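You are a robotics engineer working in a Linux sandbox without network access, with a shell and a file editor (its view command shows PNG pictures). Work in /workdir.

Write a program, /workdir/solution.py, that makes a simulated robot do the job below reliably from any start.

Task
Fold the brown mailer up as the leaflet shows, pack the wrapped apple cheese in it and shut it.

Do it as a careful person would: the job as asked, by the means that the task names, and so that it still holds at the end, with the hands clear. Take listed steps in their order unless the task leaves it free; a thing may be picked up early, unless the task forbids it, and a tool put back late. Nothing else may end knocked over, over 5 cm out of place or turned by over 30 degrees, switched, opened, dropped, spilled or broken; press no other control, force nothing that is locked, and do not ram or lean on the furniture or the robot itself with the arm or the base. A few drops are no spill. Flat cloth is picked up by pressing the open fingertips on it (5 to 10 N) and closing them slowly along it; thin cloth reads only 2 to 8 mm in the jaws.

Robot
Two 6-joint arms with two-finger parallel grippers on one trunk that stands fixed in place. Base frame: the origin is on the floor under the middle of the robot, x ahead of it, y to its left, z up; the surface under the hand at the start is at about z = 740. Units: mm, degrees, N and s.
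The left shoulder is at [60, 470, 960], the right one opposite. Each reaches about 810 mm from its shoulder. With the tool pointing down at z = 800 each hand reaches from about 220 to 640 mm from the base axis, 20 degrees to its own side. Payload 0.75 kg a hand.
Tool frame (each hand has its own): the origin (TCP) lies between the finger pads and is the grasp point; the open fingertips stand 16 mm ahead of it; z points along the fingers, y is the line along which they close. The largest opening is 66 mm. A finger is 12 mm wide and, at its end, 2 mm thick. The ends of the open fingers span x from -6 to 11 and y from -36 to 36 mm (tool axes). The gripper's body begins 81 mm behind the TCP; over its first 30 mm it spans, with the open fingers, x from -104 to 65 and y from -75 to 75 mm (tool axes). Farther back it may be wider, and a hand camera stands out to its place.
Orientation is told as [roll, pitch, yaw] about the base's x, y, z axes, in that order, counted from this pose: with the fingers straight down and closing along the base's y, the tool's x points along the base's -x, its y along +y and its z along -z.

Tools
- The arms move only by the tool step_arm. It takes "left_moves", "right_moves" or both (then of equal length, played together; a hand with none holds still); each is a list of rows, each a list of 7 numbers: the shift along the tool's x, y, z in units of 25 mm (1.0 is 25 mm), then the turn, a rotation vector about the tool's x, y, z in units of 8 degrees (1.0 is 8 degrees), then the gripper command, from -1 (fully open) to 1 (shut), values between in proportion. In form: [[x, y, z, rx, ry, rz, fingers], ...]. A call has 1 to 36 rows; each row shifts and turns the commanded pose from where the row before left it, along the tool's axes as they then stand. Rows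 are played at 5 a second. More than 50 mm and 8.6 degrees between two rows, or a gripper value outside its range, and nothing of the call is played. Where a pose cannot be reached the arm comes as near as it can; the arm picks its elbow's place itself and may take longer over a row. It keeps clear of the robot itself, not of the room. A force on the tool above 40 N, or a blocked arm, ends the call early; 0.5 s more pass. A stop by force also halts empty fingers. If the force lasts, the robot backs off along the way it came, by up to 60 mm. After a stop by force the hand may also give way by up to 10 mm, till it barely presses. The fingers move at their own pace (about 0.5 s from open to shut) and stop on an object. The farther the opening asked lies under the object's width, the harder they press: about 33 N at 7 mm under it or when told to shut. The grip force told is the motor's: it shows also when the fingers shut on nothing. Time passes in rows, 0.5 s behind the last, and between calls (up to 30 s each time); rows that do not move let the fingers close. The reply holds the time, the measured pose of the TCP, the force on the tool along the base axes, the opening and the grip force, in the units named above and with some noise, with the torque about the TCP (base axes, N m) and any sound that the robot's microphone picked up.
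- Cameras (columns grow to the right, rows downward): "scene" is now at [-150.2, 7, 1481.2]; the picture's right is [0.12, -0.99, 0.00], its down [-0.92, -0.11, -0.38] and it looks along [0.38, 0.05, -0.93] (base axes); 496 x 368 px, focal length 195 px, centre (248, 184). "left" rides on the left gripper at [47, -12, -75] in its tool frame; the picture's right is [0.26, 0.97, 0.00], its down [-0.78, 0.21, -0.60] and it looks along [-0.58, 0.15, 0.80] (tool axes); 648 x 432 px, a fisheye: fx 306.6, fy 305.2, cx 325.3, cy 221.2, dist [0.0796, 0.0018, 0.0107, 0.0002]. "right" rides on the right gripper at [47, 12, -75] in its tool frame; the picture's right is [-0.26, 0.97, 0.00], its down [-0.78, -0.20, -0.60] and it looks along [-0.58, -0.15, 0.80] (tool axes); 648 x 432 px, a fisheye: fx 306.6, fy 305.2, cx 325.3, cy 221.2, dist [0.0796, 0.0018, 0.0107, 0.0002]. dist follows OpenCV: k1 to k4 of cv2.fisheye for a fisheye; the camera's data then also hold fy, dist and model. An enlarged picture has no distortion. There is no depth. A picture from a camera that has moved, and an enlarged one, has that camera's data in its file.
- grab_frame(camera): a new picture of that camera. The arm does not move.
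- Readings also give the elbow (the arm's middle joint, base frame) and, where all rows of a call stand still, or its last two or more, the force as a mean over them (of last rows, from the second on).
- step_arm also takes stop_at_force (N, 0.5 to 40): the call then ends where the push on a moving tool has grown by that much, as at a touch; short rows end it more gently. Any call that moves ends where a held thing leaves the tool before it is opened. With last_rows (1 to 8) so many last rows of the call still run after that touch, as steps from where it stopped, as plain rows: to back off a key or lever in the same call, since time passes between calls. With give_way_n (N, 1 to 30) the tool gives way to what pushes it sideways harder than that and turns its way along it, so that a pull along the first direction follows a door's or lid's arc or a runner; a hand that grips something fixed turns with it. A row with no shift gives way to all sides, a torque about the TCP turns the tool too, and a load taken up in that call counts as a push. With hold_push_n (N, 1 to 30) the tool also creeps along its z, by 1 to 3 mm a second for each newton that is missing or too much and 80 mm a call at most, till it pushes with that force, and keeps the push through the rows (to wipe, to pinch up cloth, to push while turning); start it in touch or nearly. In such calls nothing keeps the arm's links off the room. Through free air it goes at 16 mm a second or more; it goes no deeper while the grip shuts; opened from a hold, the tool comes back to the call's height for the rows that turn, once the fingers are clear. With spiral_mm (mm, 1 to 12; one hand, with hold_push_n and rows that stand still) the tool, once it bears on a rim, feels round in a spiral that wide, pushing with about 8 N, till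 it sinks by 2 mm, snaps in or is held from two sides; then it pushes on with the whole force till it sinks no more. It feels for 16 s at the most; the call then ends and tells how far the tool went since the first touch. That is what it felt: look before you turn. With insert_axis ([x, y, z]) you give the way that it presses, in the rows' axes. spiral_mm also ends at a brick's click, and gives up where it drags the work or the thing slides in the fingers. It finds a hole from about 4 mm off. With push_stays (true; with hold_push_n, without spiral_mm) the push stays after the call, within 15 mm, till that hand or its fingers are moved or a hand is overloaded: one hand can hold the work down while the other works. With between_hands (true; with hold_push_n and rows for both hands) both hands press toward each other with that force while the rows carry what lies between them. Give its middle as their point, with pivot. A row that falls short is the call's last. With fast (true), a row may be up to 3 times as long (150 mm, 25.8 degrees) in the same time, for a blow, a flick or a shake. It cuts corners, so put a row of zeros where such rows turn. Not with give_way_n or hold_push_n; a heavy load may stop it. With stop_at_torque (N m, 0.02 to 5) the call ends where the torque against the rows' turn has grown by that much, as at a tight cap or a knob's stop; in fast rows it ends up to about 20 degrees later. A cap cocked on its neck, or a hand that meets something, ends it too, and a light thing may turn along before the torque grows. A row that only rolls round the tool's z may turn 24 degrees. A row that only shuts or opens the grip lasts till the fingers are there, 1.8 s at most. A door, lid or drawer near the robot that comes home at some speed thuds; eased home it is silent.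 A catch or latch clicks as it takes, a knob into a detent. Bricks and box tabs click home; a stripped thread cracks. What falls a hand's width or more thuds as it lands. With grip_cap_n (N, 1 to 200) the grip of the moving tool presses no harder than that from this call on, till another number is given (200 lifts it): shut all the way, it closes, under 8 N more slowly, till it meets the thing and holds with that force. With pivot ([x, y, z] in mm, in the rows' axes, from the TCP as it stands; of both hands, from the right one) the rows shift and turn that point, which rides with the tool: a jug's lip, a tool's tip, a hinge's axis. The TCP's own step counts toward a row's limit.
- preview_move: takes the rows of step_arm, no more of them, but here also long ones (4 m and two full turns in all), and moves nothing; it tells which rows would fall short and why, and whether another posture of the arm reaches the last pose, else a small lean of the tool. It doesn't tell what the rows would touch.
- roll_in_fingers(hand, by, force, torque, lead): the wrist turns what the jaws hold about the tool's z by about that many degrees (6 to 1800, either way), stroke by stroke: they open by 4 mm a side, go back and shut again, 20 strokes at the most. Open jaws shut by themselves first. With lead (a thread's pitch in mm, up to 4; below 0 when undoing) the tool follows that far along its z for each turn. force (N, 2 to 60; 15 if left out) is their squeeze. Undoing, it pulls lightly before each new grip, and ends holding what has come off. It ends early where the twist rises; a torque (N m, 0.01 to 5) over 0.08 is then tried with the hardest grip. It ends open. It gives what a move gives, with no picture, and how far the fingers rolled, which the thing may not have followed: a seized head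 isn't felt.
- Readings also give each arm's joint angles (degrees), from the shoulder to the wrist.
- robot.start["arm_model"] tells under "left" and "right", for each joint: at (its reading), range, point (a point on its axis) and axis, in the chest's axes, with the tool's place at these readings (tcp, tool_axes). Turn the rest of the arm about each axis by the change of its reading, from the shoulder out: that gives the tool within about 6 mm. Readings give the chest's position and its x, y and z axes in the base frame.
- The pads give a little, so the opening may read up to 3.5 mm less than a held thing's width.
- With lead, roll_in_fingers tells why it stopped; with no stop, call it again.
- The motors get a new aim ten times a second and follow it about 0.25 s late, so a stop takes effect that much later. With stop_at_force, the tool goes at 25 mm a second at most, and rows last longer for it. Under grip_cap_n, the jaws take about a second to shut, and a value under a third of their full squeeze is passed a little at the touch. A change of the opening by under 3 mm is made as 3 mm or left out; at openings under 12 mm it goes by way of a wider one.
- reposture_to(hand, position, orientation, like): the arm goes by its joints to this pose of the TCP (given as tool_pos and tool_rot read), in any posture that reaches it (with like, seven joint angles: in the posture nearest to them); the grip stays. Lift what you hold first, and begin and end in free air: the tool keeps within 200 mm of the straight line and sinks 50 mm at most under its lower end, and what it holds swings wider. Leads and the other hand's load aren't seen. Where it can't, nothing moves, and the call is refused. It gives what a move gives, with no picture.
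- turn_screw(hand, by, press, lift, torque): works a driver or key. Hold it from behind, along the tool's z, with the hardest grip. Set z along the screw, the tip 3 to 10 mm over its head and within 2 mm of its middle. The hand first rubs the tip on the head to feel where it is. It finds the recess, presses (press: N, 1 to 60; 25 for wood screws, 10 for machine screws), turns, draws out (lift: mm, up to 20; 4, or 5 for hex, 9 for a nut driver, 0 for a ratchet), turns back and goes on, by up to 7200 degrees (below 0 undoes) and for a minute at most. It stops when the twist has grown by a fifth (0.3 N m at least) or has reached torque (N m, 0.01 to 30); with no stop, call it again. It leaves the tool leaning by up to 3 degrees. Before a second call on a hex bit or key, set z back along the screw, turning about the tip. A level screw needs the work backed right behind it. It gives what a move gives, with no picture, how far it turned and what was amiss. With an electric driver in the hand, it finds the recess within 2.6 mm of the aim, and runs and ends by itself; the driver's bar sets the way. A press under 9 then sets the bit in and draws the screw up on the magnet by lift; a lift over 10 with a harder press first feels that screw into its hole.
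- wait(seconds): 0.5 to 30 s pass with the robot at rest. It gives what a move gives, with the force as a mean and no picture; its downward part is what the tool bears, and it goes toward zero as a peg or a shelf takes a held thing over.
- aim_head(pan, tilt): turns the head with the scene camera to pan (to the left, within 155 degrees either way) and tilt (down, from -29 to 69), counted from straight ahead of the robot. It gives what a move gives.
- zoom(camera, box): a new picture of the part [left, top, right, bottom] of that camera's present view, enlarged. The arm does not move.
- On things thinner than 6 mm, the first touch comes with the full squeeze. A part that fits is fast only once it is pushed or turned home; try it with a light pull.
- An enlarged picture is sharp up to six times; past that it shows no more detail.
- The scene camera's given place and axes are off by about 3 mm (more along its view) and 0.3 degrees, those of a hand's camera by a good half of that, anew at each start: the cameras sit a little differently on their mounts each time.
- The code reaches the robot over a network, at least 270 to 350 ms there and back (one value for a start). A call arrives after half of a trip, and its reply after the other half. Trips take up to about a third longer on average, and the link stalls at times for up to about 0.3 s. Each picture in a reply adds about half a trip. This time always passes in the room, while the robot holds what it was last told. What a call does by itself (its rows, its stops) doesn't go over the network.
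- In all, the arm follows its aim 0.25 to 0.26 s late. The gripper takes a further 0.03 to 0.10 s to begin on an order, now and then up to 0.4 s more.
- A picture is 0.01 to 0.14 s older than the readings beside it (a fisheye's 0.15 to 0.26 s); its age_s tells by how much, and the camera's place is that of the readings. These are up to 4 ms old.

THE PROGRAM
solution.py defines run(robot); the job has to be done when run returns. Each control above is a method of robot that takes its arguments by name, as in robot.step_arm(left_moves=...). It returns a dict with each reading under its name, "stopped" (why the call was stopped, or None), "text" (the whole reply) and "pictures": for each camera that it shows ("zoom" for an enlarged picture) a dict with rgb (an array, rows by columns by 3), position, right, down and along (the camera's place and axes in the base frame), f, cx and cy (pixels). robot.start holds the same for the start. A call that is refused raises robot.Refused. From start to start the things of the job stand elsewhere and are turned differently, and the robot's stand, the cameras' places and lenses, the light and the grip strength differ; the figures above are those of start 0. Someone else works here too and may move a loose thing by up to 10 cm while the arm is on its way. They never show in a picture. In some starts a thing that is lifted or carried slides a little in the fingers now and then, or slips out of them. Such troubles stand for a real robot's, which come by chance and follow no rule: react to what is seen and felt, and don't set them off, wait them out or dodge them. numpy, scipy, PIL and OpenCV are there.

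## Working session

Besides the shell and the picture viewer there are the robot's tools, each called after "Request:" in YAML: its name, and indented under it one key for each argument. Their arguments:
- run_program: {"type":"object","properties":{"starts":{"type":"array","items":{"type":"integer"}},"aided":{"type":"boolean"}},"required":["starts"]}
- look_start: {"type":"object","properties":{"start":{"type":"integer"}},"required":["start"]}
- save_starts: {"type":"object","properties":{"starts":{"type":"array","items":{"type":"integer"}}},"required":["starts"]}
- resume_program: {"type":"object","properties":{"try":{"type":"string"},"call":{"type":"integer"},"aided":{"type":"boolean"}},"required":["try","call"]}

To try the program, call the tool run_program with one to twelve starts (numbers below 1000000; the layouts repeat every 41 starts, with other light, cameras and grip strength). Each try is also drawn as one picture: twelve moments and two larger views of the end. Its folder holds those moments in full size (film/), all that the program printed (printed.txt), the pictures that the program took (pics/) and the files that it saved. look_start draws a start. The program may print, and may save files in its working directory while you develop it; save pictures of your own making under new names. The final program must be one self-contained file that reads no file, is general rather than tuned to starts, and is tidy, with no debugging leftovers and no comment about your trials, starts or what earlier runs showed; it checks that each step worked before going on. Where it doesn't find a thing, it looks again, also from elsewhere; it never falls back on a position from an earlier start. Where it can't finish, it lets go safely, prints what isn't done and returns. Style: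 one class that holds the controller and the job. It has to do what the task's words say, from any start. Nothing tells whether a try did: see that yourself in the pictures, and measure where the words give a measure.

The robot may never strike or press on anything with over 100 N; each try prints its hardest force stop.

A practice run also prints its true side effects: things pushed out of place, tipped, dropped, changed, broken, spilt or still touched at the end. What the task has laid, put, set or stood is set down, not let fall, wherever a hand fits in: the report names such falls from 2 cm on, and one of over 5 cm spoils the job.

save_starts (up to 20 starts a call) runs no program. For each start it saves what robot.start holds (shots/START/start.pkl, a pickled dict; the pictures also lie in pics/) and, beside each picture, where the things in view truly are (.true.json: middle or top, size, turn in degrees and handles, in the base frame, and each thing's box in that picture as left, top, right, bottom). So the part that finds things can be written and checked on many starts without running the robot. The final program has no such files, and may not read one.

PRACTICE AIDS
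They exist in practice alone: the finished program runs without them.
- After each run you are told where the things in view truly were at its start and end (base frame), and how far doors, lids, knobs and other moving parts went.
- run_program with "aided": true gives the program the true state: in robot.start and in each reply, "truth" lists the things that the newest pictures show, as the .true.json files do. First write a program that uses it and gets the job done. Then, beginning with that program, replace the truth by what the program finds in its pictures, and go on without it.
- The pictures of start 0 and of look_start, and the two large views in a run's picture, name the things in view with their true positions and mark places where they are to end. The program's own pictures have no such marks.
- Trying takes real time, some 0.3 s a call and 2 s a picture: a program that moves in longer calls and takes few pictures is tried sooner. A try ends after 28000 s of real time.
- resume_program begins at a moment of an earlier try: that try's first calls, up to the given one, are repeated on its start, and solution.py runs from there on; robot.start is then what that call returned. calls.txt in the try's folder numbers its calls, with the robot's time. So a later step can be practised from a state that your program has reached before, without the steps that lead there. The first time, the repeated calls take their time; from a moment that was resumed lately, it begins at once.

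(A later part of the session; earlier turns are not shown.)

```bash
cd /workdir && ls && wc -l *.py && cat core.py
```

```text
__pycache__
col.py
core.py
dev.py
dr.py
dry.py
fitk.py
fr.py
geo.py
geo2.py
harness.py
he.pkl
he.py
he2.py
he3.py
l.sh
pics
runs
sheet.py
shots
solution.py
start0
survey.py
t1.py
t2.py
t3.py
t4.py
top.py
vis.py
   58 col.py
  919 core.py
  148 dev.py
   24 dr.py
   43 dry.py
   19 fitk.py
   17 fr.py
   23 geo.py
   13 geo2.py
   73 harness.py
   36 he.py
   23 he2.py
   14 he3.py
   13 sheet.py
   13 solution.py
   14 survey.py
   11 t1.py
    9 t2.py
   12 t3.py
   24 t4.py
   11 top.py
   75 vis.py
 1592 total
"""Fold a roll-end mailer, pack the cheese in it and shut it, with two soft-jointed arms."""
import cv2
import numpy as np
from scipy.optimize import least_squares
from scipy.spatial.transform import Rotation

LEFT, RIGHT = 1, -1
HAND = {LEFT: 'left', RIGHT: 'right'}
TABLE = 740.0                 # height of the table top
HALF = 1.4                    # half the card's thickness
TIP = 16.0                    # from the TCP to the fingertips
OPEN = 66.0                   # largest opening of the fingers


def vec(*values):
    return np.array(values, float)


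def turn(x, y, z):
    """Rotation matrix of a rotation vector in degrees."""
    return Rotation.from_rotvec([x, y, z], degrees=True).as_matrix()


def turn_of(matrix):
    return Rotation.from_matrix(matrix).as_rotvec(degrees=True)


def polar(angle):
    return vec(np.cos(np.radians(angle)), np.sin(np.radians(angle)))


# ---------------------------------------------------------------- the arms

DOWN = np.diag([-1.0, 1.0, -1.0])
JOINT_AXES = vec((0, 0, 1), (0, 1, 0), (0, 1, 0), (1, 0, 0), (0, 1, 0), (1, 0, 0))
JOINT_STEPS = vec((60, -470, 960), (0, 0, 0), (60, 0, 300), (300, 0, 0), (0, 0, 0), (0, 0, 0))
FLANGE = vec((0, 0, 1), (0, 1, 0), (-1, 0, 0))
WRIST_TO_TCP = 199.8
JOINT_LOW = vec(-170, -100, 8, -170, 4, -170)
JOINT_HIGH = vec(170, 68, 174, 170, 122, 170)
STIFFNESS = np.radians(vec(65, 230, 230, 60, 90, 15))            # N m per degree
CALIBRATION_SPREAD = vec(1, 1, 1, 3, 3, 4, 5, 5, 5, 2, 2, 2)     # joint zeros, shift of the arm, shift of its camera


def mirror(side):
    """Takes what is written for the left hand to the given hand."""
    return np.diag([1.0, side, 1.0])


def to_world(place, point, side=LEFT):
    """A point in the frame of a thing on the table, written for its left side, in the robot's frame."""
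    return vec(place['x'], place['y'], TABLE) + point @ mirror(side) @ turn(0, 0, -place['heading'])


def from_world(place, point, side=LEFT):
    return (point - vec(place['x'], place['y'], TABLE)) @ turn(0, 0, place['heading']) @ mirror(side)


def aim(azimuth, dip, roll=0, lean=0):
    """Tool axes pointing to azimuth, dip below level, rolled about z, then leant about the closing line."""
    return turn(0, 0, azimuth) @ turn(0, dip - 90, 0) @ DOWN @ turn(0, 0, roll) @ turn(0, lean, 0)


def arm_chain(side, joints):
    """TCP, tool axes, and the origin and axis of each joint."""
    point, axes, origins, hinges = np.zeros(3), np.eye(3), [], []
    rotations = Rotation.from_rotvec(JOINT_AXES * (joints - vec(0, 0, 90, 0, 0, 0))[:, None], degrees=True)
    for step, axis, rotation in zip(JOINT_STEPS, JOINT_AXES, rotations.as_matrix()):
        point = point + axes @ step
        origins.append(point)
        hinges.append(axes @ axis)
        axes = axes @ rotation
    flip = mirror(-side)
    return (flip @ (point + axes[:, 0] * WRIST_TO_TCP), flip @ axes @ FLANGE @ flip,
            origins @ flip, -side * (hinges @ flip))


def arm_joints(side, point, axes):
    """Joint angles for a tool pose, or None where the arm does not reach it."""
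    flip = mirror(-side)
    axes = flip @ axes @ flip
    wrist = flip @ point - axes[:, 2] * WRIST_TO_TCP - JOINT_STEPS[0]
    upper, fore = np.linalg.norm(JOINT_STEPS[2]), JOINT_STEPS[3, 0]
    cosine = (wrist @ wrist - upper ** 2 - fore ** 2) / (2 * upper * fore)
    if abs(cosine) > 1:
        return None
    bend, crook = np.arccos(cosine), np.arctan2(JOINT_STEPS[2, 0], JOINT_STEPS[2, 2])
    lift = np.arctan2(np.hypot(*wrist[:2]), wrist[2]) - np.arctan2(fore * np.sin(bend), upper + fore * cosine)
    first = np.degrees([np.arctan2(wrist[1], wrist[0]), lift - crook, bend + crook])
    rest = (turn(0, 0, first[0]) @ turn(0, first[1] + first[2] - 90, 0)).T @ axes @ FLANGE.T
    joints = np.r_[first, np.degrees([np.arctan2(rest[1, 0], -rest[2, 0]), np.arccos(np.clip(rest[0, 0], -1, 1)),
                                      np.arctan2(rest[0, 1], rest[0, 2])])]
    return joints if (joints > JOINT_LOW).all() and (joints < JOINT_HIGH).all() else None


def servo_lead(side, joints, sense, force):
    """How far the joints' aim must lead them against sag, friction and a force exerted by the fingertips."""
    point, axes, origins, hinges = arm_chain(side, joints)

    def torque(at, load):
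        return np.cross(hinges, at - origins) @ load / 1000

    weight = (torque(origins[2], vec(0, 0, 9.8)) * (np.arange(6) < 2) + torque(origins[3], vec(0, 0, 2.9))
              + torque(point + axes @ vec(-10, 0, -110), vec(0, 0, 8.8)))
    friction = vec(0.3, 0.1 * abs(weight[1]), 0.62, 0.25, 0.3, 0.4)
    return (weight * vec(0, 0.15, 0.16, 0.4, 0.4, 0) + friction * sense
            + torque(point + axes[:, 2] * TIP, force) / STIFFNESS)


# ---------------------------------------------------------------- the blank
# Mailer frame: origin under the middle of the base, x toward the lid, y to the left.

def cut_blank():
    """For each panel: its parent, a point and the axis of its crease, and its outline in the flat blank."""
    def whole(half):
        return half + [(x, -y) for x, y in half[::-1]]

    panels = {
        'base': (None, (0, 0, 0), (0, 0, 1), whole([(-61.5, 98.2), (61.5, 98.2)])),
        'front': ('base', (-61.5, 0, 0), (0, 1, 0),
                  whole([(-113.5, 1), (-116.5, 8), (-124.5, 11.5), (-124.5, 95), (-61.5, 95)])),
        'back': ('base', (61.5, 0, 0), (0, -1, 0), whole([(61.5, 95), (124.4, 95)])),
        'lid': ('back', (124.4, 0, 0), (0, -1, 0), whole([(124.4, 87), (244.1, 87)])),
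        'tuck': ('lid', (244.1, 0, 0), (0, -1, 0),
                 whole([(244.1, 82.5), (284, 82.5), (293, 80), (299.6, 73.5), (302, 64.5)]))}
    ear = [(65, 95), (65, 148), (68.5, 152), (107, 152), (120, 128), (122, 95)]
    flaps = [
        ('front ear', 'front', [(-x, y) for x, y in ear]),
        ('back ear', 'back', ear),
        ('outer', 'base', [(-63, 98.2), (-63, 161.4), (63, 161.4), (63, 98.2)]),
        ('top', '{} outer', [(-58.5, 161.4), (-58.5, 168.1), (58.5, 168.1), (58.5, 161.4)]),
        ('inner', '{} top', [(-58.5, 168.1), (-56, 229), (-45, 229), (-43, 232), (-22, 232), (-20, 229), (20, 229),
                             (22, 232), (43, 232), (45, 229), (56, 229), (58.5, 168.1)]),
        ('wing', 'lid', [(126.4, 87), (128.4, 95), (133.4, 105), (141.3, 115), (152.5, 125), (178.5, 141),
                         (219.5, 141), (238, 87)])]
    for side, hand in HAND.items():
        for name, parent, outline in flaps:
            panels[f'{hand} {name}'] = (parent.format(hand), (0, side * outline[0][1], 0), (side, 0, 0),
                                        [(x, side * y) for x, y in outline])
    return panels


def trace_blank():
    """Points along all panel edges with their outward normals and panels, and a stencil of each panel."""
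    points, normals, owners, stencils = [], [], [], []
    for index, (_, _, _, outline) in enumerate(BLANK.values()):
        outline = vec(*outline)
        if cv2.contourArea(outline.astype('f4'), True) < 0:
            outline = outline[::-1]
        stencil = np.zeros(STENCIL_SIZE, np.uint8)
        cv2.fillPoly(stencil, [np.round((outline + STENCIL_ORIGIN)[:, ::-1] * 32).astype('i4')], 1, shift=4)
        stencils.append(stencil)
        for start, end in zip(outline, np.roll(outline, -1, 0)):
            length = np.linalg.norm(end - start)
            count = int(length / 5)
            for share in (np.arange(count) + 0.5) / max(count, 1):
                points.append([*(start + share * (end - start)), 0])
                normals.append(np.cross([*(end - start), 0], (0, 0, 1)) / length)
                owners.append(index)
    return vec(*points), vec(*normals), np.array(owners), stencils


BLANK = cut_blank()
PANELS = list(BLANK)
STENCIL_ORIGIN, STENCIL_SIZE = vec(140, 250), (920, 1000)       # two cells to the millimetre
EDGE_POINTS, EDGE_NORMALS, EDGE_PANELS, STENCILS = trace_blank()


def panel_frames(mailer):
    """Axes and origins that take each panel from the flat blank to where it is; mailer holds place and angles."""
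    axes, origins = [], []
    for name, (parent, point, axis, _) in BLANK.items():
        if parent is None:
            axes.append(turn(0, 0, mailer['heading']))
            origins.append(vec(mailer['x'], mailer['y'], TABLE + HALF))
        else:
            above, fold = PANELS.index(parent), turn(*vec(*axis) * mailer.get(name, 0))
            axes.append(axes[above] @ fold)
            origins.append(origins[above] + axes[above] @ (point - fold @ point))
    return vec(*axes), vec(*origins)


def first_hits(frames, eye, targets):
    """For rays from the eye through the targets: the first panel met (-1 for none) and how far before the target."""
    rays = targets - eye
    nearest, met = np.full(len(rays), np.inf), np.full(len(rays), -1)
    for index, (axes, origin) in enumerate(zip(*frames)):
        start, way = (eye - origin) @ axes, rays @ axes
        share = -start[2] / np.where(abs(way[:, 2]) < 1e-9, 1e-9, way[:, 2])
        cell = np.round((start[:2] + share[:, None] * way[:, :2] + STENCIL_ORIGIN) * 2)
        cell = np.clip(cell, 0, vec(*STENCIL_SIZE) - 1).astype(int)
        hit = (share > 0) & (share < nearest) & (STENCILS[index][cell[:, 0], cell[:, 1]] > 0)
        nearest[hit], met[hit] = share[hit], index
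    return met, (1 - nearest) * np.linalg.norm(rays, axis=1)


def panel_edges(frames, eye):
    """The edge points as seen from the eye (on the rim that bounds the card), their normals and tangents."""
    axes, origins = frames[0][EDGE_PANELS], frames[1][EDGE_PANELS]
    points = np.einsum('nij,nj->ni', axes, EDGE_POINTS) + origins
    normals, faces = np.einsum('nij,nj->ni', axes, EDGE_NORMALS), axes[:, :, 2]
    rim = -np.sign(((points - eye) * faces).sum(1) * ((points - eye) * normals).sum(1))
    return points + HALF * rim[:, None] * faces, normals, np.cross(faces, normals)


# ---------------------------------------------------------------- pictures

def make_view(picture):
    """A picture's camera, with its brightness, redness and the masks of card and of table."""
    rgb = cv2.GaussianBlur(np.asarray(picture['rgb'], 'f4'), (0, 0), 0.8) + 4
    red, green, blue = rgb.transpose(2, 0, 1)
    redness, yellowness = (red - green) / (red + green), (green - blue) / (green + blue)
    return {'eye': vec(*picture['position']), 'axes': vec(picture['right'], picture['down'], picture['along']).T,
            'focus': vec(picture['f'], picture.get('fy') or picture['f']), 'centre': vec(picture['cx'], picture['cy']),
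            'fisheye': picture.get('dist'), 'rgb': rgb, 'light': rgb.mean(2), 'redness': redness,
            'card': ((redness > 0.035) & (yellowness > 0.05)).astype('f4'),
            'wrap': ((redness > -0.03) & (rgb.max(2) > 0.5 * np.percentile(rgb.max(2), 90))).astype('f4'),
            'table': ((redness < -0.03) & (yellowness > -0.02)).astype('f4')}


def shifted(view, about, change):
    """The view with its camera shifted by change[:3] and turned by change[3:] about a point."""
    rotation = turn(*change[3:])
    return {**view, 'eye': about + change[:3] + rotation @ (view['eye'] - about), 'axes': rotation @ view['axes']}


def project(view, points):
    local = (points - view['eye']) @ view['axes']
    if view['fisheye'] is None:
        scale = 1 / np.maximum(local[..., 2], 1e-3)
    else:
        radius = np.maximum(np.hypot(local[..., 0], local[..., 1]), 1e-9)
        angle = np.arctan2(radius, local[..., 2])
        scale = angle * np.polyval([*view['fisheye'][::-1], 1], angle ** 2) / radius
    return local[..., :2] * scale[..., None] * view['focus'] + view['centre']


def sample(image, pixels):
    """The image's values at these pixels, zero outside it."""
    grid = np.clip(pixels.reshape(-1, pixels.shape[-2], 2), -9, 9999).astype('f4')
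    values = cv2.remap(image, grid, None, cv2.INTER_LINEAR, borderMode=cv2.BORDER_CONSTANT, borderValue=0)
    return values.reshape(pixels.shape[:-1] + image.shape[2:])


def across(view, points, normals, tangents):
    """Pixels of edge points and the picture's unit directions that lead outward across the edge."""
    pixels = project(view, points)
    outward = (project(view, points + tangents * 0.2) - pixels)[:, ::-1] * (1, -1)
    outward *= np.sign(((project(view, points + normals * 0.2) - pixels) * outward).sum(1))[:, None]
    return pixels, outward / (np.linalg.norm(outward, axis=1)[:, None] + 1e-9)


def find_rims(view, inside, pixels, outward, span):
    """Across each edge point: how far off the thing ends and the table begins, and whether it was found."""
    steps = np.arange(-span - 4, span + 4.1, 0.5)
    lines = pixels[:, None] + steps[None, :, None] * outward[:, None]
    thing, table, redness = sample(view[inside], lines), sample(view['table'], lines), sample(view['redness'], lines)
    strength = np.minimum(thing[:, :-16], table[:, 16:]) * (redness[:, 6:-10] - redness[:, 10:-6])
    best = (strength * np.exp(-0.5 * (steps[8:-8] / span) ** 2)).argmax(1)
    return steps[8:-8][best], strength[np.arange(len(best)), best] > 0.025


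def fit_edges(pixels_of, measure, spread, spans, start=None):
    """Fits parameters, held near zero by their spread, so that modelled edges fall on the picture's edges.

    Returns them, their information matrix, and how many edge points agree and were found.
    """
    values = np.zeros(len(spread)) if start is None else vec(*start)
    prior = np.diag(1 / np.square(spread))
    for span in spans:
        chosen, outward, offsets = measure(values, span)
        pixels = pixels_of(values)[chosen]
        slopes = np.stack([((pixels_of(values + 0.01 * unit)[chosen] - pixels) * outward).sum(1) / 0.01
                           for unit in np.eye(len(values))], 1)
        step, noise = np.zeros(len(values)), max(span / 5, 0.8)
        for _ in range(6):
            weights = 0.25 / (noise ** 2 + (offsets - slopes @ step) ** 2)
            information = slopes.T @ (slopes * weights[:, None]) + prior
            step = np.linalg.solve(information, slopes.T @ (weights * offsets) - prior @ values)
        values = values + step
    return values, information, int((abs(offsets - slopes @ step) < 1.5).sum()), len(offsets)


def fit_camera(view, mailer, about, spread, span):
    """The shift and turn of a camera that lay the mailer's outline on its picture."""
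    frames = panel_frames(mailer)
    points, normals, tangents = panel_edges(frames, view['eye'])
< truncated lines 342-684 >
..._pose(side) for side in sides}
        self.move({side: [{'point': point + vec(0, 0, rise), 'axes': axes, 'opening': self.opening[side],
                           'force': np.zeros(3), 'free': False} for rise in (2, height)]
                   for side, (point, axes) in poses.items()})

    # ------------------------------------------------------------ making room

    def get_ready(self):
        """Takes both hands out of the view and finds the blank, the cheese and the places to work at."""
        for side in HAND:
            goal = self.rest_way(side)[0]
            self.reposture(side, goal['point'], goal['axes'])
        self.call('aim_head', pan=5, tilt=60)
        if not self.find_blank(level=True):
            raise RuntimeError('the blank was not found')
        if not self.find_cheese():
            raise RuntimeError('the cheese was not found')
        self.choose_places()

    def choose_places(self):
        """Where on the free table the blank is to lie, and where the cheese is to wait."""
        view = shifted(self.scene, *self.scene_error)
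        cells = np.stack([MAP_X, MAP_Y, np.full_like(MAP_X, TABLE)], -1)
        free = table_map(view, 'table') > 0.5
        free |= first_hits(panel_frames(self.mailer), view['eye'], cells.reshape(-1, 3))[0].reshape(free.shape) >= 0
        free |= (abs(from_world(self.cheese, cells)[..., :2] - (12, 0)) < (88, 50)).all(-1)
        free = cv2.morphologyEx(free.astype(np.uint8), cv2.MORPH_CLOSE, np.ones((5, 5), np.uint8))
        lane = (MAP_Y > -90) & (MAP_Y < self.mailer['y'] + 90)
        far = np.min(MAP_X[lane & (MAP_X > 520) & (free == 0)], initial=MAP_X.max())
        self.bench = {'x': float(np.clip(far - 325, 290, FLAT_X)), 'y': 0.0, 'heading': 0.0}
        room = cv2.erode(free, np.ones((int(160 / MAP_CELL), int(110 / MAP_CELL)), np.uint8)) > 0
        room &= (MAP_Y < -215) & (MAP_X < 610) & ((MAP_X > 570) | (MAP_Y < -420))
        if not room.any():
            raise RuntimeError('there is no room for the cheese')
        cell = np.unravel_index(np.where(room, np.hypot(MAP_X - 590, MAP_Y + 330), np.inf).argmin(), room.shape)
        self.waiting = {'x': MAP_X[cell], 'y': MAP_Y[cell], 'heading': 0.0}

    def sight_from_afar(self, side):
        """A first calibration of a hand, from wherever it can see the blank."""
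        shoulder = JOINT_STEPS[0, :2] * (1, -side)
        way = vec(self.mailer['x'] + 40, self.mailer['y']) - shoulder
        place = {**self.mailer, 'heading': np.degrees(np.arctan2(way[1], way[0]))}
        for distance in range(60, 400, 30):
            goal = self.at(side, (-distance, 0, 150), aim(0, 80), OPEN, free=True, place=place)
            if self.reaches(side, goal):
                self.move({side: [goal]}, pace=45)
                if self.find_blank() and self.sight(side):
                    return
        raise RuntimeError(f'the {HAND[side]} hand does not see the blank')

    def grasp_cheese(self):
        """Looks at the cheese from just above it until it lies as expected, then takes it by its long sides."""
        for _ in range(5):
            place = self.cheese
            self.move({RIGHT: [self.at(RIGHT, (0, 0, 110), CHEESE_GRIP, OPEN, free=True, place=place),
                               self.at(RIGHT, (0, 0, 55), CHEESE_GRIP, OPEN, place=place)]}, pace=35)
            self.settle(RIGHT)
            view = self.hand_view(RIGHT)[0]
            seen, agree = fit_cheese(view, place, 40)
            if agree < 30:
                self.lift(RIGHT, height=100)
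                self.move({RIGHT: self.rest_way(RIGHT)}, pace=45)
                self.find_cheese()
                continue
            self.cheese = seen
            if np.hypot(seen['x'] - place['x'], seen['y'] - place['y']) > 20:
                continue
            self.move({RIGHT: [self.at(RIGHT, (0, 0, 42), CHEESE_GRIP, OPEN, place=seen)]})
            self.settle(RIGHT, within=1.2)
            self.move({RIGHT: [self.at(RIGHT, (0, 0, CHEESE_HOLD), CHEESE_GRIP, OPEN, place=seen)]}, pace=10)
            self.squeeze([RIGHT], 0, GENTLE)
            if self.holds_cheese():
                return
            self.squeeze([RIGHT], OPEN)
            self.lift(RIGHT, height=70)
        raise RuntimeError('the cheese could not be taken')

    def holds_cheese(self):
        return abs(self.read(RIGHT, 'width') - CHEESE[1]) < 7

    def clear_cheese(self):
        """Moves the cheese, close over the table, to where it is out of the way of the folding."""
        self.sight_from_afar(RIGHT)
        for _ in range(4):
            self.grasp_cheese()
            start = self.cheese
            corner = {**start, 'y': min(start['y'], self.waiting['y']), 'heading': 0}
            self.move({RIGHT: [self.at(RIGHT, (0, 0, CHEESE_HOLD + height), CHEESE_GRIP, force=(0, 0, 2.5), place=place)
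                               for place, height in ((start, 10), (corner, 10), (self.waiting, 10))]}, pace=20)
            self.move({RIGHT: [self.at(RIGHT, (0, 0, CHEESE_HOLD - 1), CHEESE_GRIP, place=self.waiting)]}, pace=5)
            self.squeeze([RIGHT], OPEN)
            self.lift(RIGHT, height=70)
            self.move({RIGHT: self.rest_way(RIGHT)}, pace=45)
            if self.find_cheese() and np.hypot(*(self.cheese[key] - self.waiting[key] for key in 'xy')) < 30:
                return
        raise RuntimeError('the cheese could not be moved aside')

    def slide(self, points, stations):
        """Presses fingertips on the mailer and draws it over the table by way of these places."""
        axes = turn(0, 0, -self.mailer['heading']) @ aim(-40, 80, -40)
        self.move({side: [self.at(side, (*point, 28), axes)] for side, point in points.items()})
        points = self.press(points, axes, 12)
        ways, last = {side: [] for side in points}, self.mailer
        for place in stations:
            for side, point in points.items():
                way = (to_world(place, point, side) - to_world(last, point, side)) @ turn(0, 0, place['heading']) @ mirror(side)
                force = 4 * way / max(np.linalg.norm(way), 8) + vec(0, 0, -12)
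                ways[side].append(self.at(side, point, axes, force=force, place=place))
            last = place
        self.move(ways, pace=15)
        self.lift(*points)

    def place_blank(self):
        """Draws the blank to the middle with the left hand and squares it up with both."""
        for _ in range(6):
            self.find_blank()
            off = np.hypot(self.mailer['x'] - self.bench['x'], self.mailer['y'] - self.bench['y'])
            if off < 15 and abs(self.mailer['heading']) < 3:
                return
            if off > 90:
                points = {LEFT: (np.clip(370 - self.mailer['x'], -30, 110), 60)}
            else:
                points = {side: (0, 135) for side in HAND}
            axes = turn(0, 0, -self.mailer['heading']) @ aim(-40, 80, -40)
            self.move({side: [self.at(side, (*point, 110), axes, OPEN, free=True)]
                       for side, point in points.items()}, pace=45)
            before = self.mailer
            self.find_blank()
            if np.hypot(*(self.mailer[key] - before[key] for key in 'xy')) > 10 or not all([self.sight(side) for side in points]):
                continue
            heading = 0 if len(points) == 2 else self.mailer['heading']
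            nearer = {**self.mailer, 'x': min(self.mailer['x'], self.bench['x'])}
            self.slide(points, [nearer, {**self.bench, 'heading': heading}])
            self.lift(*points, height=70)
        raise RuntimeError('the blank could not be laid in the middle')

    def calibrate(self):
        """Shows the blank to both hands in the postures that they will work in."""
        for point, axes in (((0, 140, 100), aim(-90, 85, -90)), ((0, 150, 70), aim(-90, 60, -90)),
                            ((0, 230, 60), aim(-90, 40, -90)), ((120, 170, 80), aim(-75, 45, -100)),
                            ((-10, 150, 110), aim(-20, 75, 10))):
            self.move({side: [self.at(side, point, axes, OPEN, free=True)] for side in HAND}, pace=40)
            self.find_blank()
            for side in HAND:
                self.sight(side)
        if min(map(len, self.sightings.values())) < 4:
            raise RuntimeError('the hands could not be calibrated')

    # ------------------------------------------------------------ folding

    def angle(self, name, side=None):
        return self.mailer.get(f'{HAND[side]} {name}' if side else name, 0)

    def stand_by(self, *sides):
        self.move({side: [self.at(side, *STANDBY, OPEN, free=True)] for side in sides or HAND}, pace=45)

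    def recover(self):
        """After a stop: lets go, draws both hands back and up, and makes their commands known again."""
        self.squeeze(HAND, OPEN)
        for way in ((0, 0, -50), None):
            try:
                if way:
                    poses = {side: self.true_pose(side) for side in HAND}
                    self.move({side: [{'point': point + axes @ way, 'axes': axes, 'opening': self.read(side, 'width'),
                                       'force': np.zeros(3), 'free': False}] for side, (point, axes) in poses.items()})
                else:
                    self.lift(*HAND, height=70)
            except Stopped:
                continue
        for side in HAND:
            goal = self.at(side, *STANDBY)
            self.reposture(side, goal['point'], goal['axes'])

    def hold(self, side, point, dip, opening):
        """Holds the mailer down with two fingertips."""
        axes = aim(-90, dip)
        self.move({side: [self.at(side, (point[0], point[1] + 40, 85), axes, opening, free=True),
                          self.at(side, (*point, 25), axes, opening)]}, pace=40)
        self.press({side: point}, axes, 18, opening)

    def let_go(self, side):
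        self.lift(side, height=30)
        point = self.fingertip(side)
        self.move({side: [self.at(side, point + vec(0, 30, 50), aim(-90, 55), self.opening[side]),
                          self.at(side, *STANDBY, OPEN, free=True)]}, pace=40)

    def crease(self, sides, heel, outward, upright, angle):
        """Lifts a flat flap: one fingertip presses by its crease, the other grips its edge, and the hand tips over."""
        outward = vec(*outward, 0)
        finger = -int(np.sign(upright[:, 1] @ outward))

        def tipped(by):
            return turn(*by * np.cross(outward, (0, 0, 1))) @ upright

        def tip_over(angles):
            self.move({side: [{**self.at(side, heels[side], tipped(by), widths[side], finger, (0, 0, -17)), 'opening': 0}
                              for by in angles] for side in sides}, pace=10)

        self.move({side: [self.at(side, (*heel, 70), tipped(-1.9), OPEN, finger, free=True)] for side in sides}, pace=40)
        self.press({side: heel for side in sides}, tipped(-1.9), 17, OPEN, finger)
        self.note_crease(sides, finger)
        self.squeeze(sides, 0, 10)
        heels = {side: self.fingertip(side, finger) for side in sides}
        widths = {side: self.read(side, 'width') for side in sides}
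        self.note_crease(sides, finger)
        tip_over((-1.9, -1.9, -1.2, -0.7, 0, 1, 3, 7))
        self.note_crease(sides, finger)
        if all(self.read(side, 'width') > 52 for side in sides):
            widths = {side: self.read(side, 'width') for side in sides}
            tip_over((20, angle, angle, angle))
            self.note_crease(sides, finger, True)
            tip_over((20,))
        self.squeeze(sides, OPEN)
        self.lift(*sides, height=70)

    def note_crease(self, *a): pass

    def crease_inner_wall(self, side):
        self.crease([side], (0, 169), (0, 1), aim(0, 90), 45)
        self.stand_by(side)

    def crease_back_wall(self):
        self.crease(HAND, (60, 114), (1, 0), aim(-90, 83), 50)
        self.stand_by()

    def crease_front_wall(self):
        self.crease([LEFT], (-64, 70), (-1, 0), aim(-90, 90), 45)
        self.stand_by(LEFT)

    def behind_lid(self, angle, inset=76, reach=83):
        """The left hand straddling the lid's side edge, its lower finger behind the lid."""
        along, up = polar(angle)
        point = vec(61.5 + reach * along + HALF * up, inset, max(HALF + reach * up - HALF * along, 6))
        axes = aim(-90, np.interp(angle, (10, 30, 55, 120, 140), (26, 20, 10, 10, 24)), np.interp(angle, (10, 50, 95), (-90, -48, -16)))
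        return self.at(LEFT, point, axes, OPEN, 1)

    def swing_back_wall(self, peaks):
        first = max(self.angle('back') - 14, 2)
        self.move({LEFT: [{**self.behind_lid(first + 14, 200), 'free': True}, self.behind_lid(first, 165)]}, pace=40)
        self.settle(LEFT)
        self.move({LEFT: [self.behind_lid(first, 112), self.behind_lid(first + 12, 76)]}, pace=12)
        last = first + 12
        for peak in peaks:
            self.move({LEFT: [self.behind_lid(angle) for angle in np.linspace(last, peak, 2 + int(abs(peak - last) / 7))]},
                      pace=12, rest=10 * (peak > last))
            self.note_peak()
            last = peak
        self.move({LEFT: [self.behind_lid(last, 180)]})
        self.stand_by(LEFT)

    def note_peak(self): pass

    def raise_back_wall(self):
        self.hold(RIGHT, (-24, 20), 52, 50)
        self.swing_back_wall((92, 42))
        self.let_go(RIGHT)

    def overbend_back_wall(self):
        self.hold(RIGHT, (-20, 152), 48, 56)
        self.swing_back_wall((140, 78))
        self.let_go(RIGHT)

    def behind_front_wall(self, angle, inset=70, reach=46):
        along, up = polar(angle)
        point = vec(-61.5 - reach * along - (HALF + 6) * up, inset, max(HALF + reach * up - (HALF + 2) * along, 5))
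        return self.at(LEFT, point, aim(-78, 26 + angle / 30, -90), OPEN, 1)

    def overbend_front_wall(self):
        self.hold(RIGHT, (36, -5), 50, 20)
        first = max(self.angle('front') - 16, 4)
        self.move({LEFT: [{**self.behind_front_wall(first + 50, 200), 'free': True}, self.behind_front_wall(first, 165, 52)]}, pace=40)
        self.settle(LEFT)
        self.move({LEFT: [self.behind_front_wall(first, 115, 52), self.behind_front_wall(first + 14)]}, pace=12)
        last = first + 14
        for peak in (142, 70):
            self.move({LEFT: [self.behind_front_wall(angle) for angle in np.linspace(last, peak, 2 + int(abs(peak - last) / 9))]},
                      pace=12, rest=10 * (peak > last))
            self.note_peak()
            last = peak
        self.move({LEFT: [self.behind_front_wall(last - 10, 180)]})
        self.stand_by(LEFT)
        self.let_go(RIGHT)

    def draw_forward(self):
        points = {side: (0, 135) for side in HAND}
        axes = turn(0, 0, -self.mailer['heading']) @ aim(-40, 80, -40)
        self.move({side: [self.at(side, (*point, 90), axes, free=True)] for side, point in points.items()}, pace=45)
        self.slide(points, [{'x': WORK_X, 'y': 0, 'heading': 0}])
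        self.lift(*points, height=50)
        self.stand_by()
```

```bash
cd /workdir && cat harness.py solution.py dr.py col.py t4.py l.sh sheet.py
```

```text
import sys,pickle,glob,builtins,traceback,time
import numpy as np, core
from core import *
np.set_printoptions(precision=1,suppress=True,linewidth=200)
_f=[]
def log(*a):
    if not _f: _f.append(open('log.txt','w'))
    builtins.print(*[f'{x:.1f}' if isinstance(x,(float,np.floating)) else {k:round(float(v),1) if isinstance(v,(float,np.floating)) else v for k,v in x.items()} if isinstance(x,dict) else x for x in a],file=_f[0],flush=True)
core.print=log
class Dev(MailerJob):
    def __init__(s,robot,run=None):
        s.n=0; s.truth={}; s.rec=[]
        if run is None: super().__init__(robot)
        else:
            snaps=[pickle.load(open(f,'rb')) for f in glob.glob(f'/workdir/runs/{run}/snap*.pkl')]
            sn=min(snaps,key=lambda x:abs(x['readings']['time_s']-robot.start.get('time_s',x['readings']['time_s'])))
            s.__dict__.update(sn); s.robot=robot; s.rec=[]; log('resumed at call',s.n,s.readings['time_s'],robot.start.get('time_s'))
        s.note(robot.start)
    def note(s,r):
        for t in r.get('truth') or []: s.truth[t['name'].replace('brown mailer','').strip() or 'base']=t
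    def call(s,tool,**a):
        s.n+=1; r=super().call(tool,**a); s.note(r)
        if tool=='zoom': s.last_zoom=r['pictures']['zoom']
        if tool in('step_arm','reposture_to'):
            extra=[l[:170] for l in r['text'].split('\n') if l.strip() and not l.startswith(('left_','right_','time_s','chest','head pan','truth')) and 'joints allow' not in l and 'stops so far' not in l]
            if r['stopped'] or extra: log('   !',s.n,r['stopped'] or extra)
        return r
    def snap(s,name):
        s.call('wait',seconds=0.5)
        d={k:v for k,v in s.__dict__.items() if k not in('robot','rec')}; d['readings']={k:v for k,v in s.readings.items() if k!='pictures'}
        pickle.dump(d,open(f'snap{s.n}.pkl','wb')); log(f'== {name}: call {s.n} t {s.readings["time_s"]}',*[s.mailer[k] for k in('x','y','heading')])
    def sight(s,side):
        b=s.true_pose(side); ok=super().sight(side); a=s.true_pose(side)
        log('sight',HAND[side],ok,a[0]-b[0],turn_of(a[1]@b[1].T),s.calibration[side]); return ok
    def say(s,side,finger=0,*more):
        m=s.true_pose(side,s.joints[side])[0]
        log(s.n,HAND[side][0],'tip',s.fingertip(side,finger),'err',s.true_pose(side)[0]-m,'F',s.read(side,'contact_force'),'w',s.read(side,'width'),*more)
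    def shot(s,P=(20,0,40),size=420):
        v=s.zoom(to_world(s.mailer,vec(*P)),size); s.angles(); return v
    def angles(s):
        b=s.truth.get('base')
        if b: log('   ang',s.n,{k.replace(' wall','').replace('left ','L').replace('right ','R'):round(t['now']) for k,t in s.truth.items() if 'now' in t and abs(t['now'])>1.5 and 'switch' not in k}.__repr__().replace("'",''),b['centre'],b['yaw']+90,b['tilt'])
    def true_state(s):
        b=s.truth['base']; m={'x':b['centre'][0],'y':b['centre'][1],'heading':b['yaw']+90}
        for k,t in s.truth.items():
            if 'now' in t and 'switch' not in k: m[k.replace('wall top','top').replace(' wall','').replace('lid wing','wing').replace(' flap','')]=t['now']
        return m
    def note_crease(s,sides,f,shot=False):
        for side in sides: s.say(side,f,s.fingertip(side,-f),s.read(side,'grip_force'))
        if shot: s.shot(size=600)
    def note_peak(s):
        for side in HAND: s.say(side,side==LEFT)
        s.shot(size=600)
    def look(s,*names):
        v=s.zoom(to_world(s.mailer,vec(30,0,50)),560); s.angles(); m=s.true_state()
        if not hasattr(s,'bias'): s.bias={k:s.mailer[k]-m[k] for k in'xy'}
        for k in'xy': m[k]+=s.bias[k]
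        pickle.dump((s.last_zoom,s.scene_error,s.mailer,m),open(f'look{s.n}.pkl','wb'))
        about=to_world(m,(0,0,0)); c,_,agree,found=fit_camera(v,m,about,vec(3,3,.01,.001,.001,1),5)
        s.mailer={**m,'x':m['x']-c[0],'y':m['y']-c[1],'heading':m['heading']-c[5]}
    def step(s,name,*a):
        log('>>',name,*a[:1])
        try: getattr(s,name)(*a)
        except Stopped as e: log('STOP',str(e)[:60]); s.recover()
        s.look(); s.snap(name)
    def stages(s,*names):
        for n in names:
            getattr(s,n)(); s.snap(n)
def guard(f):
    def run(robot):
        try: f(robot)
        except Exception: log(traceback.format_exc()[-900:])
    return run
import sys; sys.path.insert(0,'/workdir')
from harness import *
@guard
def run(robot):
    d=Dev(robot,'023_start39')
    d.stand_by(); d.look()
    d.step('crease_inner_wall',RIGHT); d.step('crease_inner_wall',LEFT)
    d.step('crease_back_wall')
    if d.angle('back')<5: d.step('crease',[LEFT],(60,114),(1,0),aim(-90,90),50)
    if d.angle('back')<5: return
    d.step('raise_back_wall'); d.step('draw_forward'); d.step('crease_front_wall')
    if d.angle('front')<10: return
    d.step('overbend_front_wall'); d.step('overbend_back_wall')
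"""dry run of solution.py with clearance report per step; EFFECT gives the angles that each step leaves"""
import sys,dry,harness
from dry import *
import solution,col
EFFECT={'crease_inner_wall':{'{} inner':20},'crease_back_wall':{'back':12},'raise_back_wall':{'back':44},'crease_front_wall':{'front':20},'overbend_front_wall':{'front':80},'overbend_back_wall':{'back':80,'lid':5},
'fold_ears':{'{} front ear':75,'{} back ear':75},'raise_side_wall':{'{} outer':45},'roll_side_wall':{'{} outer':90,'{} top':90,'{} inner':90,'{} front ear':90,'{} back ear':90,'front':86,'back':86},'fold_wing':{'{} wing':75},'fold_tuck':{'tuck':80}}
d=Dry(39); d.real=d.mailer={'x':float(sys.argv[1]) if len(sys.argv)>1 else 330.,'y':0.,'heading':0.}
if len(sys.argv)>2: d.mailer.update(eval(sys.argv[2]))
for s in HAND:
    w=d.at(s,*STANDBY); d.joints[s]=d.joints_for(s,w['point'],w['axes']); d.command[s]=arm_chain(s,d.joints[s])[:2]
d.sync(); solution.Dev=lambda *a:d
for h in HAND.values(): d.readings[h+'_grip_force']=0
d.look=lambda *a:None; d.note_peak=d.note_crease=lambda *a:None
rd=d.read; d.read=lambda s,n:np.array(60.) if n=='width' and d.opening[s]==0 and d.label.startswith(('crease','pack')) else rd(s,n)
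def step(name,*a):
    d.path=[]; d.label=name; getattr(d,name)(*a); W={}
    for i,(l,st,m,c) in enumerate(d.path):
        if i%2: continue
        for k,v in col.clear({s:(*arm_chain(s,q)[:2],60 if w==0 and name.startswith(('crease','pack')) else w) for s,(q,w) in st.items()},m,4).items(): W.setdefault(k,[]).append((v,i))
    q=np.array([[p[1][s][0] for s in HAND] for p in d.path])
    print(name,a,len(q),'rows q5min',q[:,:,4].min(0).round(),'|q4,q6|max',abs(q[:,:,3::2]).max((0,1)).round(),'; '.join(f'{a}/{b} {min(v)[0]:.0f}@{v[0][1]}-{v[-1][1]}' for (a,b),v in W.items()))
    d.mailer={**d.mailer,**{k.format(HAND[a[0]] if a else ''):v for k,v in EFFECT.get(name,{}).items()}}; d.real=d.mailer
d.step=step
solution.run(None)
"""approximate clearance checker (dev)"""
from core import *
from scipy.spatial import cKDTree
from scipy.ndimage import distance_transform_edt
DT=[distance_transform_edt(s==0)/2 for s in STENCILS]
def box(x,y,z,h=6):
    g=np.stack(np.meshgrid(*[np.linspace(a,b,2+int(abs(b-a)/h)) for a,b in(x,y,z)],indexing='ij'),-1)
    m=np.ones(g.shape[:3],bool); m[1:-1,1:-1,1:-1]=0; return g[m]
def parts(side,w):
    P={}
    for f in(1,-1):
        pts=[box((-6-.3*d,6+.3*d),(f*w/2,f*(w/2+2+.4*min(d,72))),(16-d,16-d),4) for d in np.arange(0,92,3.)]
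        pts=np.concatenate(pts); n=f*side
        P[f'tip{n:+d}']=pts[pts[:,2]>0]; P[f'fin{n:+d}']=pts[pts[:,2]<=0]
    P['rail']=np.r_[box((-18,18),(-75,75),(-77,-97)),box((-32,32),(-45,45),(-77,-111))]
    P['d405']=np.r_[box((-104,-58),(-22,22),(-81,-125)),box((-60,-30),(-12,12),(-100,-125))]
    P['eye']=box((38,65),(-12*side-9,-12*side+9),(-68,-100))
    P['body']=box((-32,32),(-32,32),(-111,-235),8)
    return P
def cloud(side,p,R,w,q=None):
    P={k:p+v@R.T for k,v in parts(side,w).items()}
    q=arm_joints(side,p,R) if q is None else q
    if q is not None:
        o=arm_chain(side,q)[2]; a,b=o[2],o[3]; u=(b-a)/300; v=np.cross(u,(0,0,1)); v/=np.linalg.norm(v); n=np.cross(u,v)
        P['arm']=np.array([a+u*t+28*(v*np.cos(k)+n*np.sin(k)) for t in range(0,301,15) for k in np.arange(0,6.28,.6)])
    return P
def clear(poses,mailer,lim=8,skip=('tip',)):
    """poses: side->(point,axes,opening)"""
    C={s:cloud(s,*v) for s,v in poses.items()}; out={}
    A,O=panel_frames(mailer)
    for s,P in C.items():
        for k,pts in P.items():
            n=HAND[s][0]+'.'+k
            if not k.startswith(skip):
                out[n,'table']=pts[:,2].min()-TABLE
                for i,name in enumerate(PANELS):
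                    l=(pts-O[i])@A[i]; c=np.clip(np.round((l[:,:2]+STENCIL_ORIGIN)*2),0,vec(*STENCIL_SIZE)-1).astype(int)
                    out[n,name]=np.hypot(DT[i][c[:,0],c[:,1]],l[:,2]).min()-HALF
            out[n,'plate']=np.hypot(np.maximum(pts[:,0]-180,0),np.maximum(abs(pts[:,2]-814)-19,0)).min()
    if len(C)==2:
        for k,a in C[LEFT].items():
            t=cKDTree(a)
            for j,b in C[RIGHT].items(): out['l.'+k,'r.'+j]=t.query(b,distance_upper_bound=30)[0].min()-8
    return {k:v for k,v in out.items() if v<lim}
def sweep(items,lim=8):
    """items: (tag,{side:waypoint},mailer) -> worst clearances"""
    worst={}; qs={}
    for tag,ways,m in items:
        for s,w in ways.items():
            q=arm_joints(s,w['point'],w['axes'])
            if q is None: print('UNREACHABLE',tag,HAND[s])
            else: qs.setdefault(s,[]).append(q)
        for k,v in clear({s:(w['point'],w['axes'],w['opening']) for s,w in ways.items()},m,lim).items():
            worst.setdefault(k,[]).append((v,tag))
    print('  ',{HAND[s][0]:f'q5 {np.min(q,0)[4]:.0f}..{np.max(q,0)[4]:.0f} q4 {np.min(q,0)[3]:.0f}..{np.max(q,0)[3]:.0f} q6 {np.min(q,0)[5]:.0f}..{np.max(q,0)[5]:.0f}' for s,q in qs.items()})
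    print('  ','; '.join(f'{a}/{b} {min(v)[0]:.0f}@{v[0][1]}'+(f'-{v[-1][1]}' if len(v)>1 else '') for (a,b),v in worst.items()))
class J(MailerJob):
    def __init__(s,x=330): s.mailer={'x':x,'y':0,'heading':0}
from col import *
def back_pose(j,a,r=83,Y=76):
    el=np.interp(a,(10,30,55,120,140),(26,20,10,10,24))
    A=aim(-90,el,np.interp(a,(10,50,95),(-90,-48,-16)))
    P=vec(61.5+r*polar(a)[0]+1.4*polar(a)[1],Y,1.4+r*polar(a)[1]-1.4*polar(a)[0])
    return j.at(LEFT,P,A,66,1)
I={'left inner':18,'right inner':18}
for x0 in(305,400):
    j=J(x0); print(x0,'B2')
    h=j.at(RIGHT,(-24,20,6),aim(-90,52),50)
    sweep([(a,{LEFT:back_pose(j,a),RIGHT:h},{**j.mailer,'back':a,**I}) for a in range(10,96,5)],5)
h=j.at(RIGHT,(-20,154,6),aim(-90,48),56); print('B3')
sweep([(a,{LEFT:back_pose(j,a),RIGHT:h},{**j.mailer,'back':a,'front':80,**I}) for a in range(40,141,10)],5)
print('F1')
for x0 in (380,410):
  j=J(x0)
  sweep([(a,{LEFT:j.at(LEFT,(-62,50,2.8),turn(0,a,0)@aim(-90,90),64,1)},{**j.mailer,'back':45,'front':a,**I}) for a in range(0,51,10)],10)
  for az in(-65,-78):
    print('F2',az)
    def fp(a,r=46,Y=62):
        P=vec(-61.5-r*polar(a)[0]-1.4*polar(a)[1],Y,1.4+r*polar(a)[1]-1.4*polar(a)[0])
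        return j.at(LEFT,P,aim(az,np.interp(a,(20,140),(26,30)),-90),66,1)
    h=j.at(RIGHT,(35,-5,6),aim(-90,50),20)
    sweep([(a,{LEFT:fp(a),RIGHT:h},{**j.mailer,'back':45,'front':a,**I}) for a in range(20,141,10)],10)
# usage: sh l.sh [cols] : logs of the latest run batch
n=$(ls -d runs/*/ | tail -1 | cut -c6-8)
for r in runs/${n}_*; do echo "#### $r"; cut -c1-${1:-200} $r/log.txt; done
import sys,glob,os
from PIL import Image,ImageDraw
# usage: sheet.py run pattern cols [scale] [first:last]
run=sorted(glob.glob(f'runs/{sys.argv[1]}*'))[-1] if sys.argv[1]!='-' else sorted(glob.glob('runs/*'),key=os.path.getmtime)[-1]
f=sorted(set(sum([glob.glob(f'{run}/pics/*{p}*.png') for p in sys.argv[2].split(',')],[])))
cols=int(sys.argv[3]);sc=float(sys.argv[4]) if len(sys.argv)>4 else 1
if len(sys.argv)>5: f=eval(f'f[{sys.argv[5]}]')
w,h=int(496*sc),int(368*sc)
W=Image.new('RGB',(w*cols,h*((len(f)+cols-1)//cols)))
for i,x in enumerate(f):
    m=Image.open(x).convert('RGB');k=min(w/m.width,h/m.height);m=m.resize((int(m.width*k),int(m.height*k)),Image.LANCZOS)
    ImageDraw.Draw(m).text((2,2),os.path.basename(x)[:-4],fill=(255,255,0));W.paste(m,((i%cols)*w,(i//cols)*h))
W.save('pics/a.png');print(run,len(f))
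```

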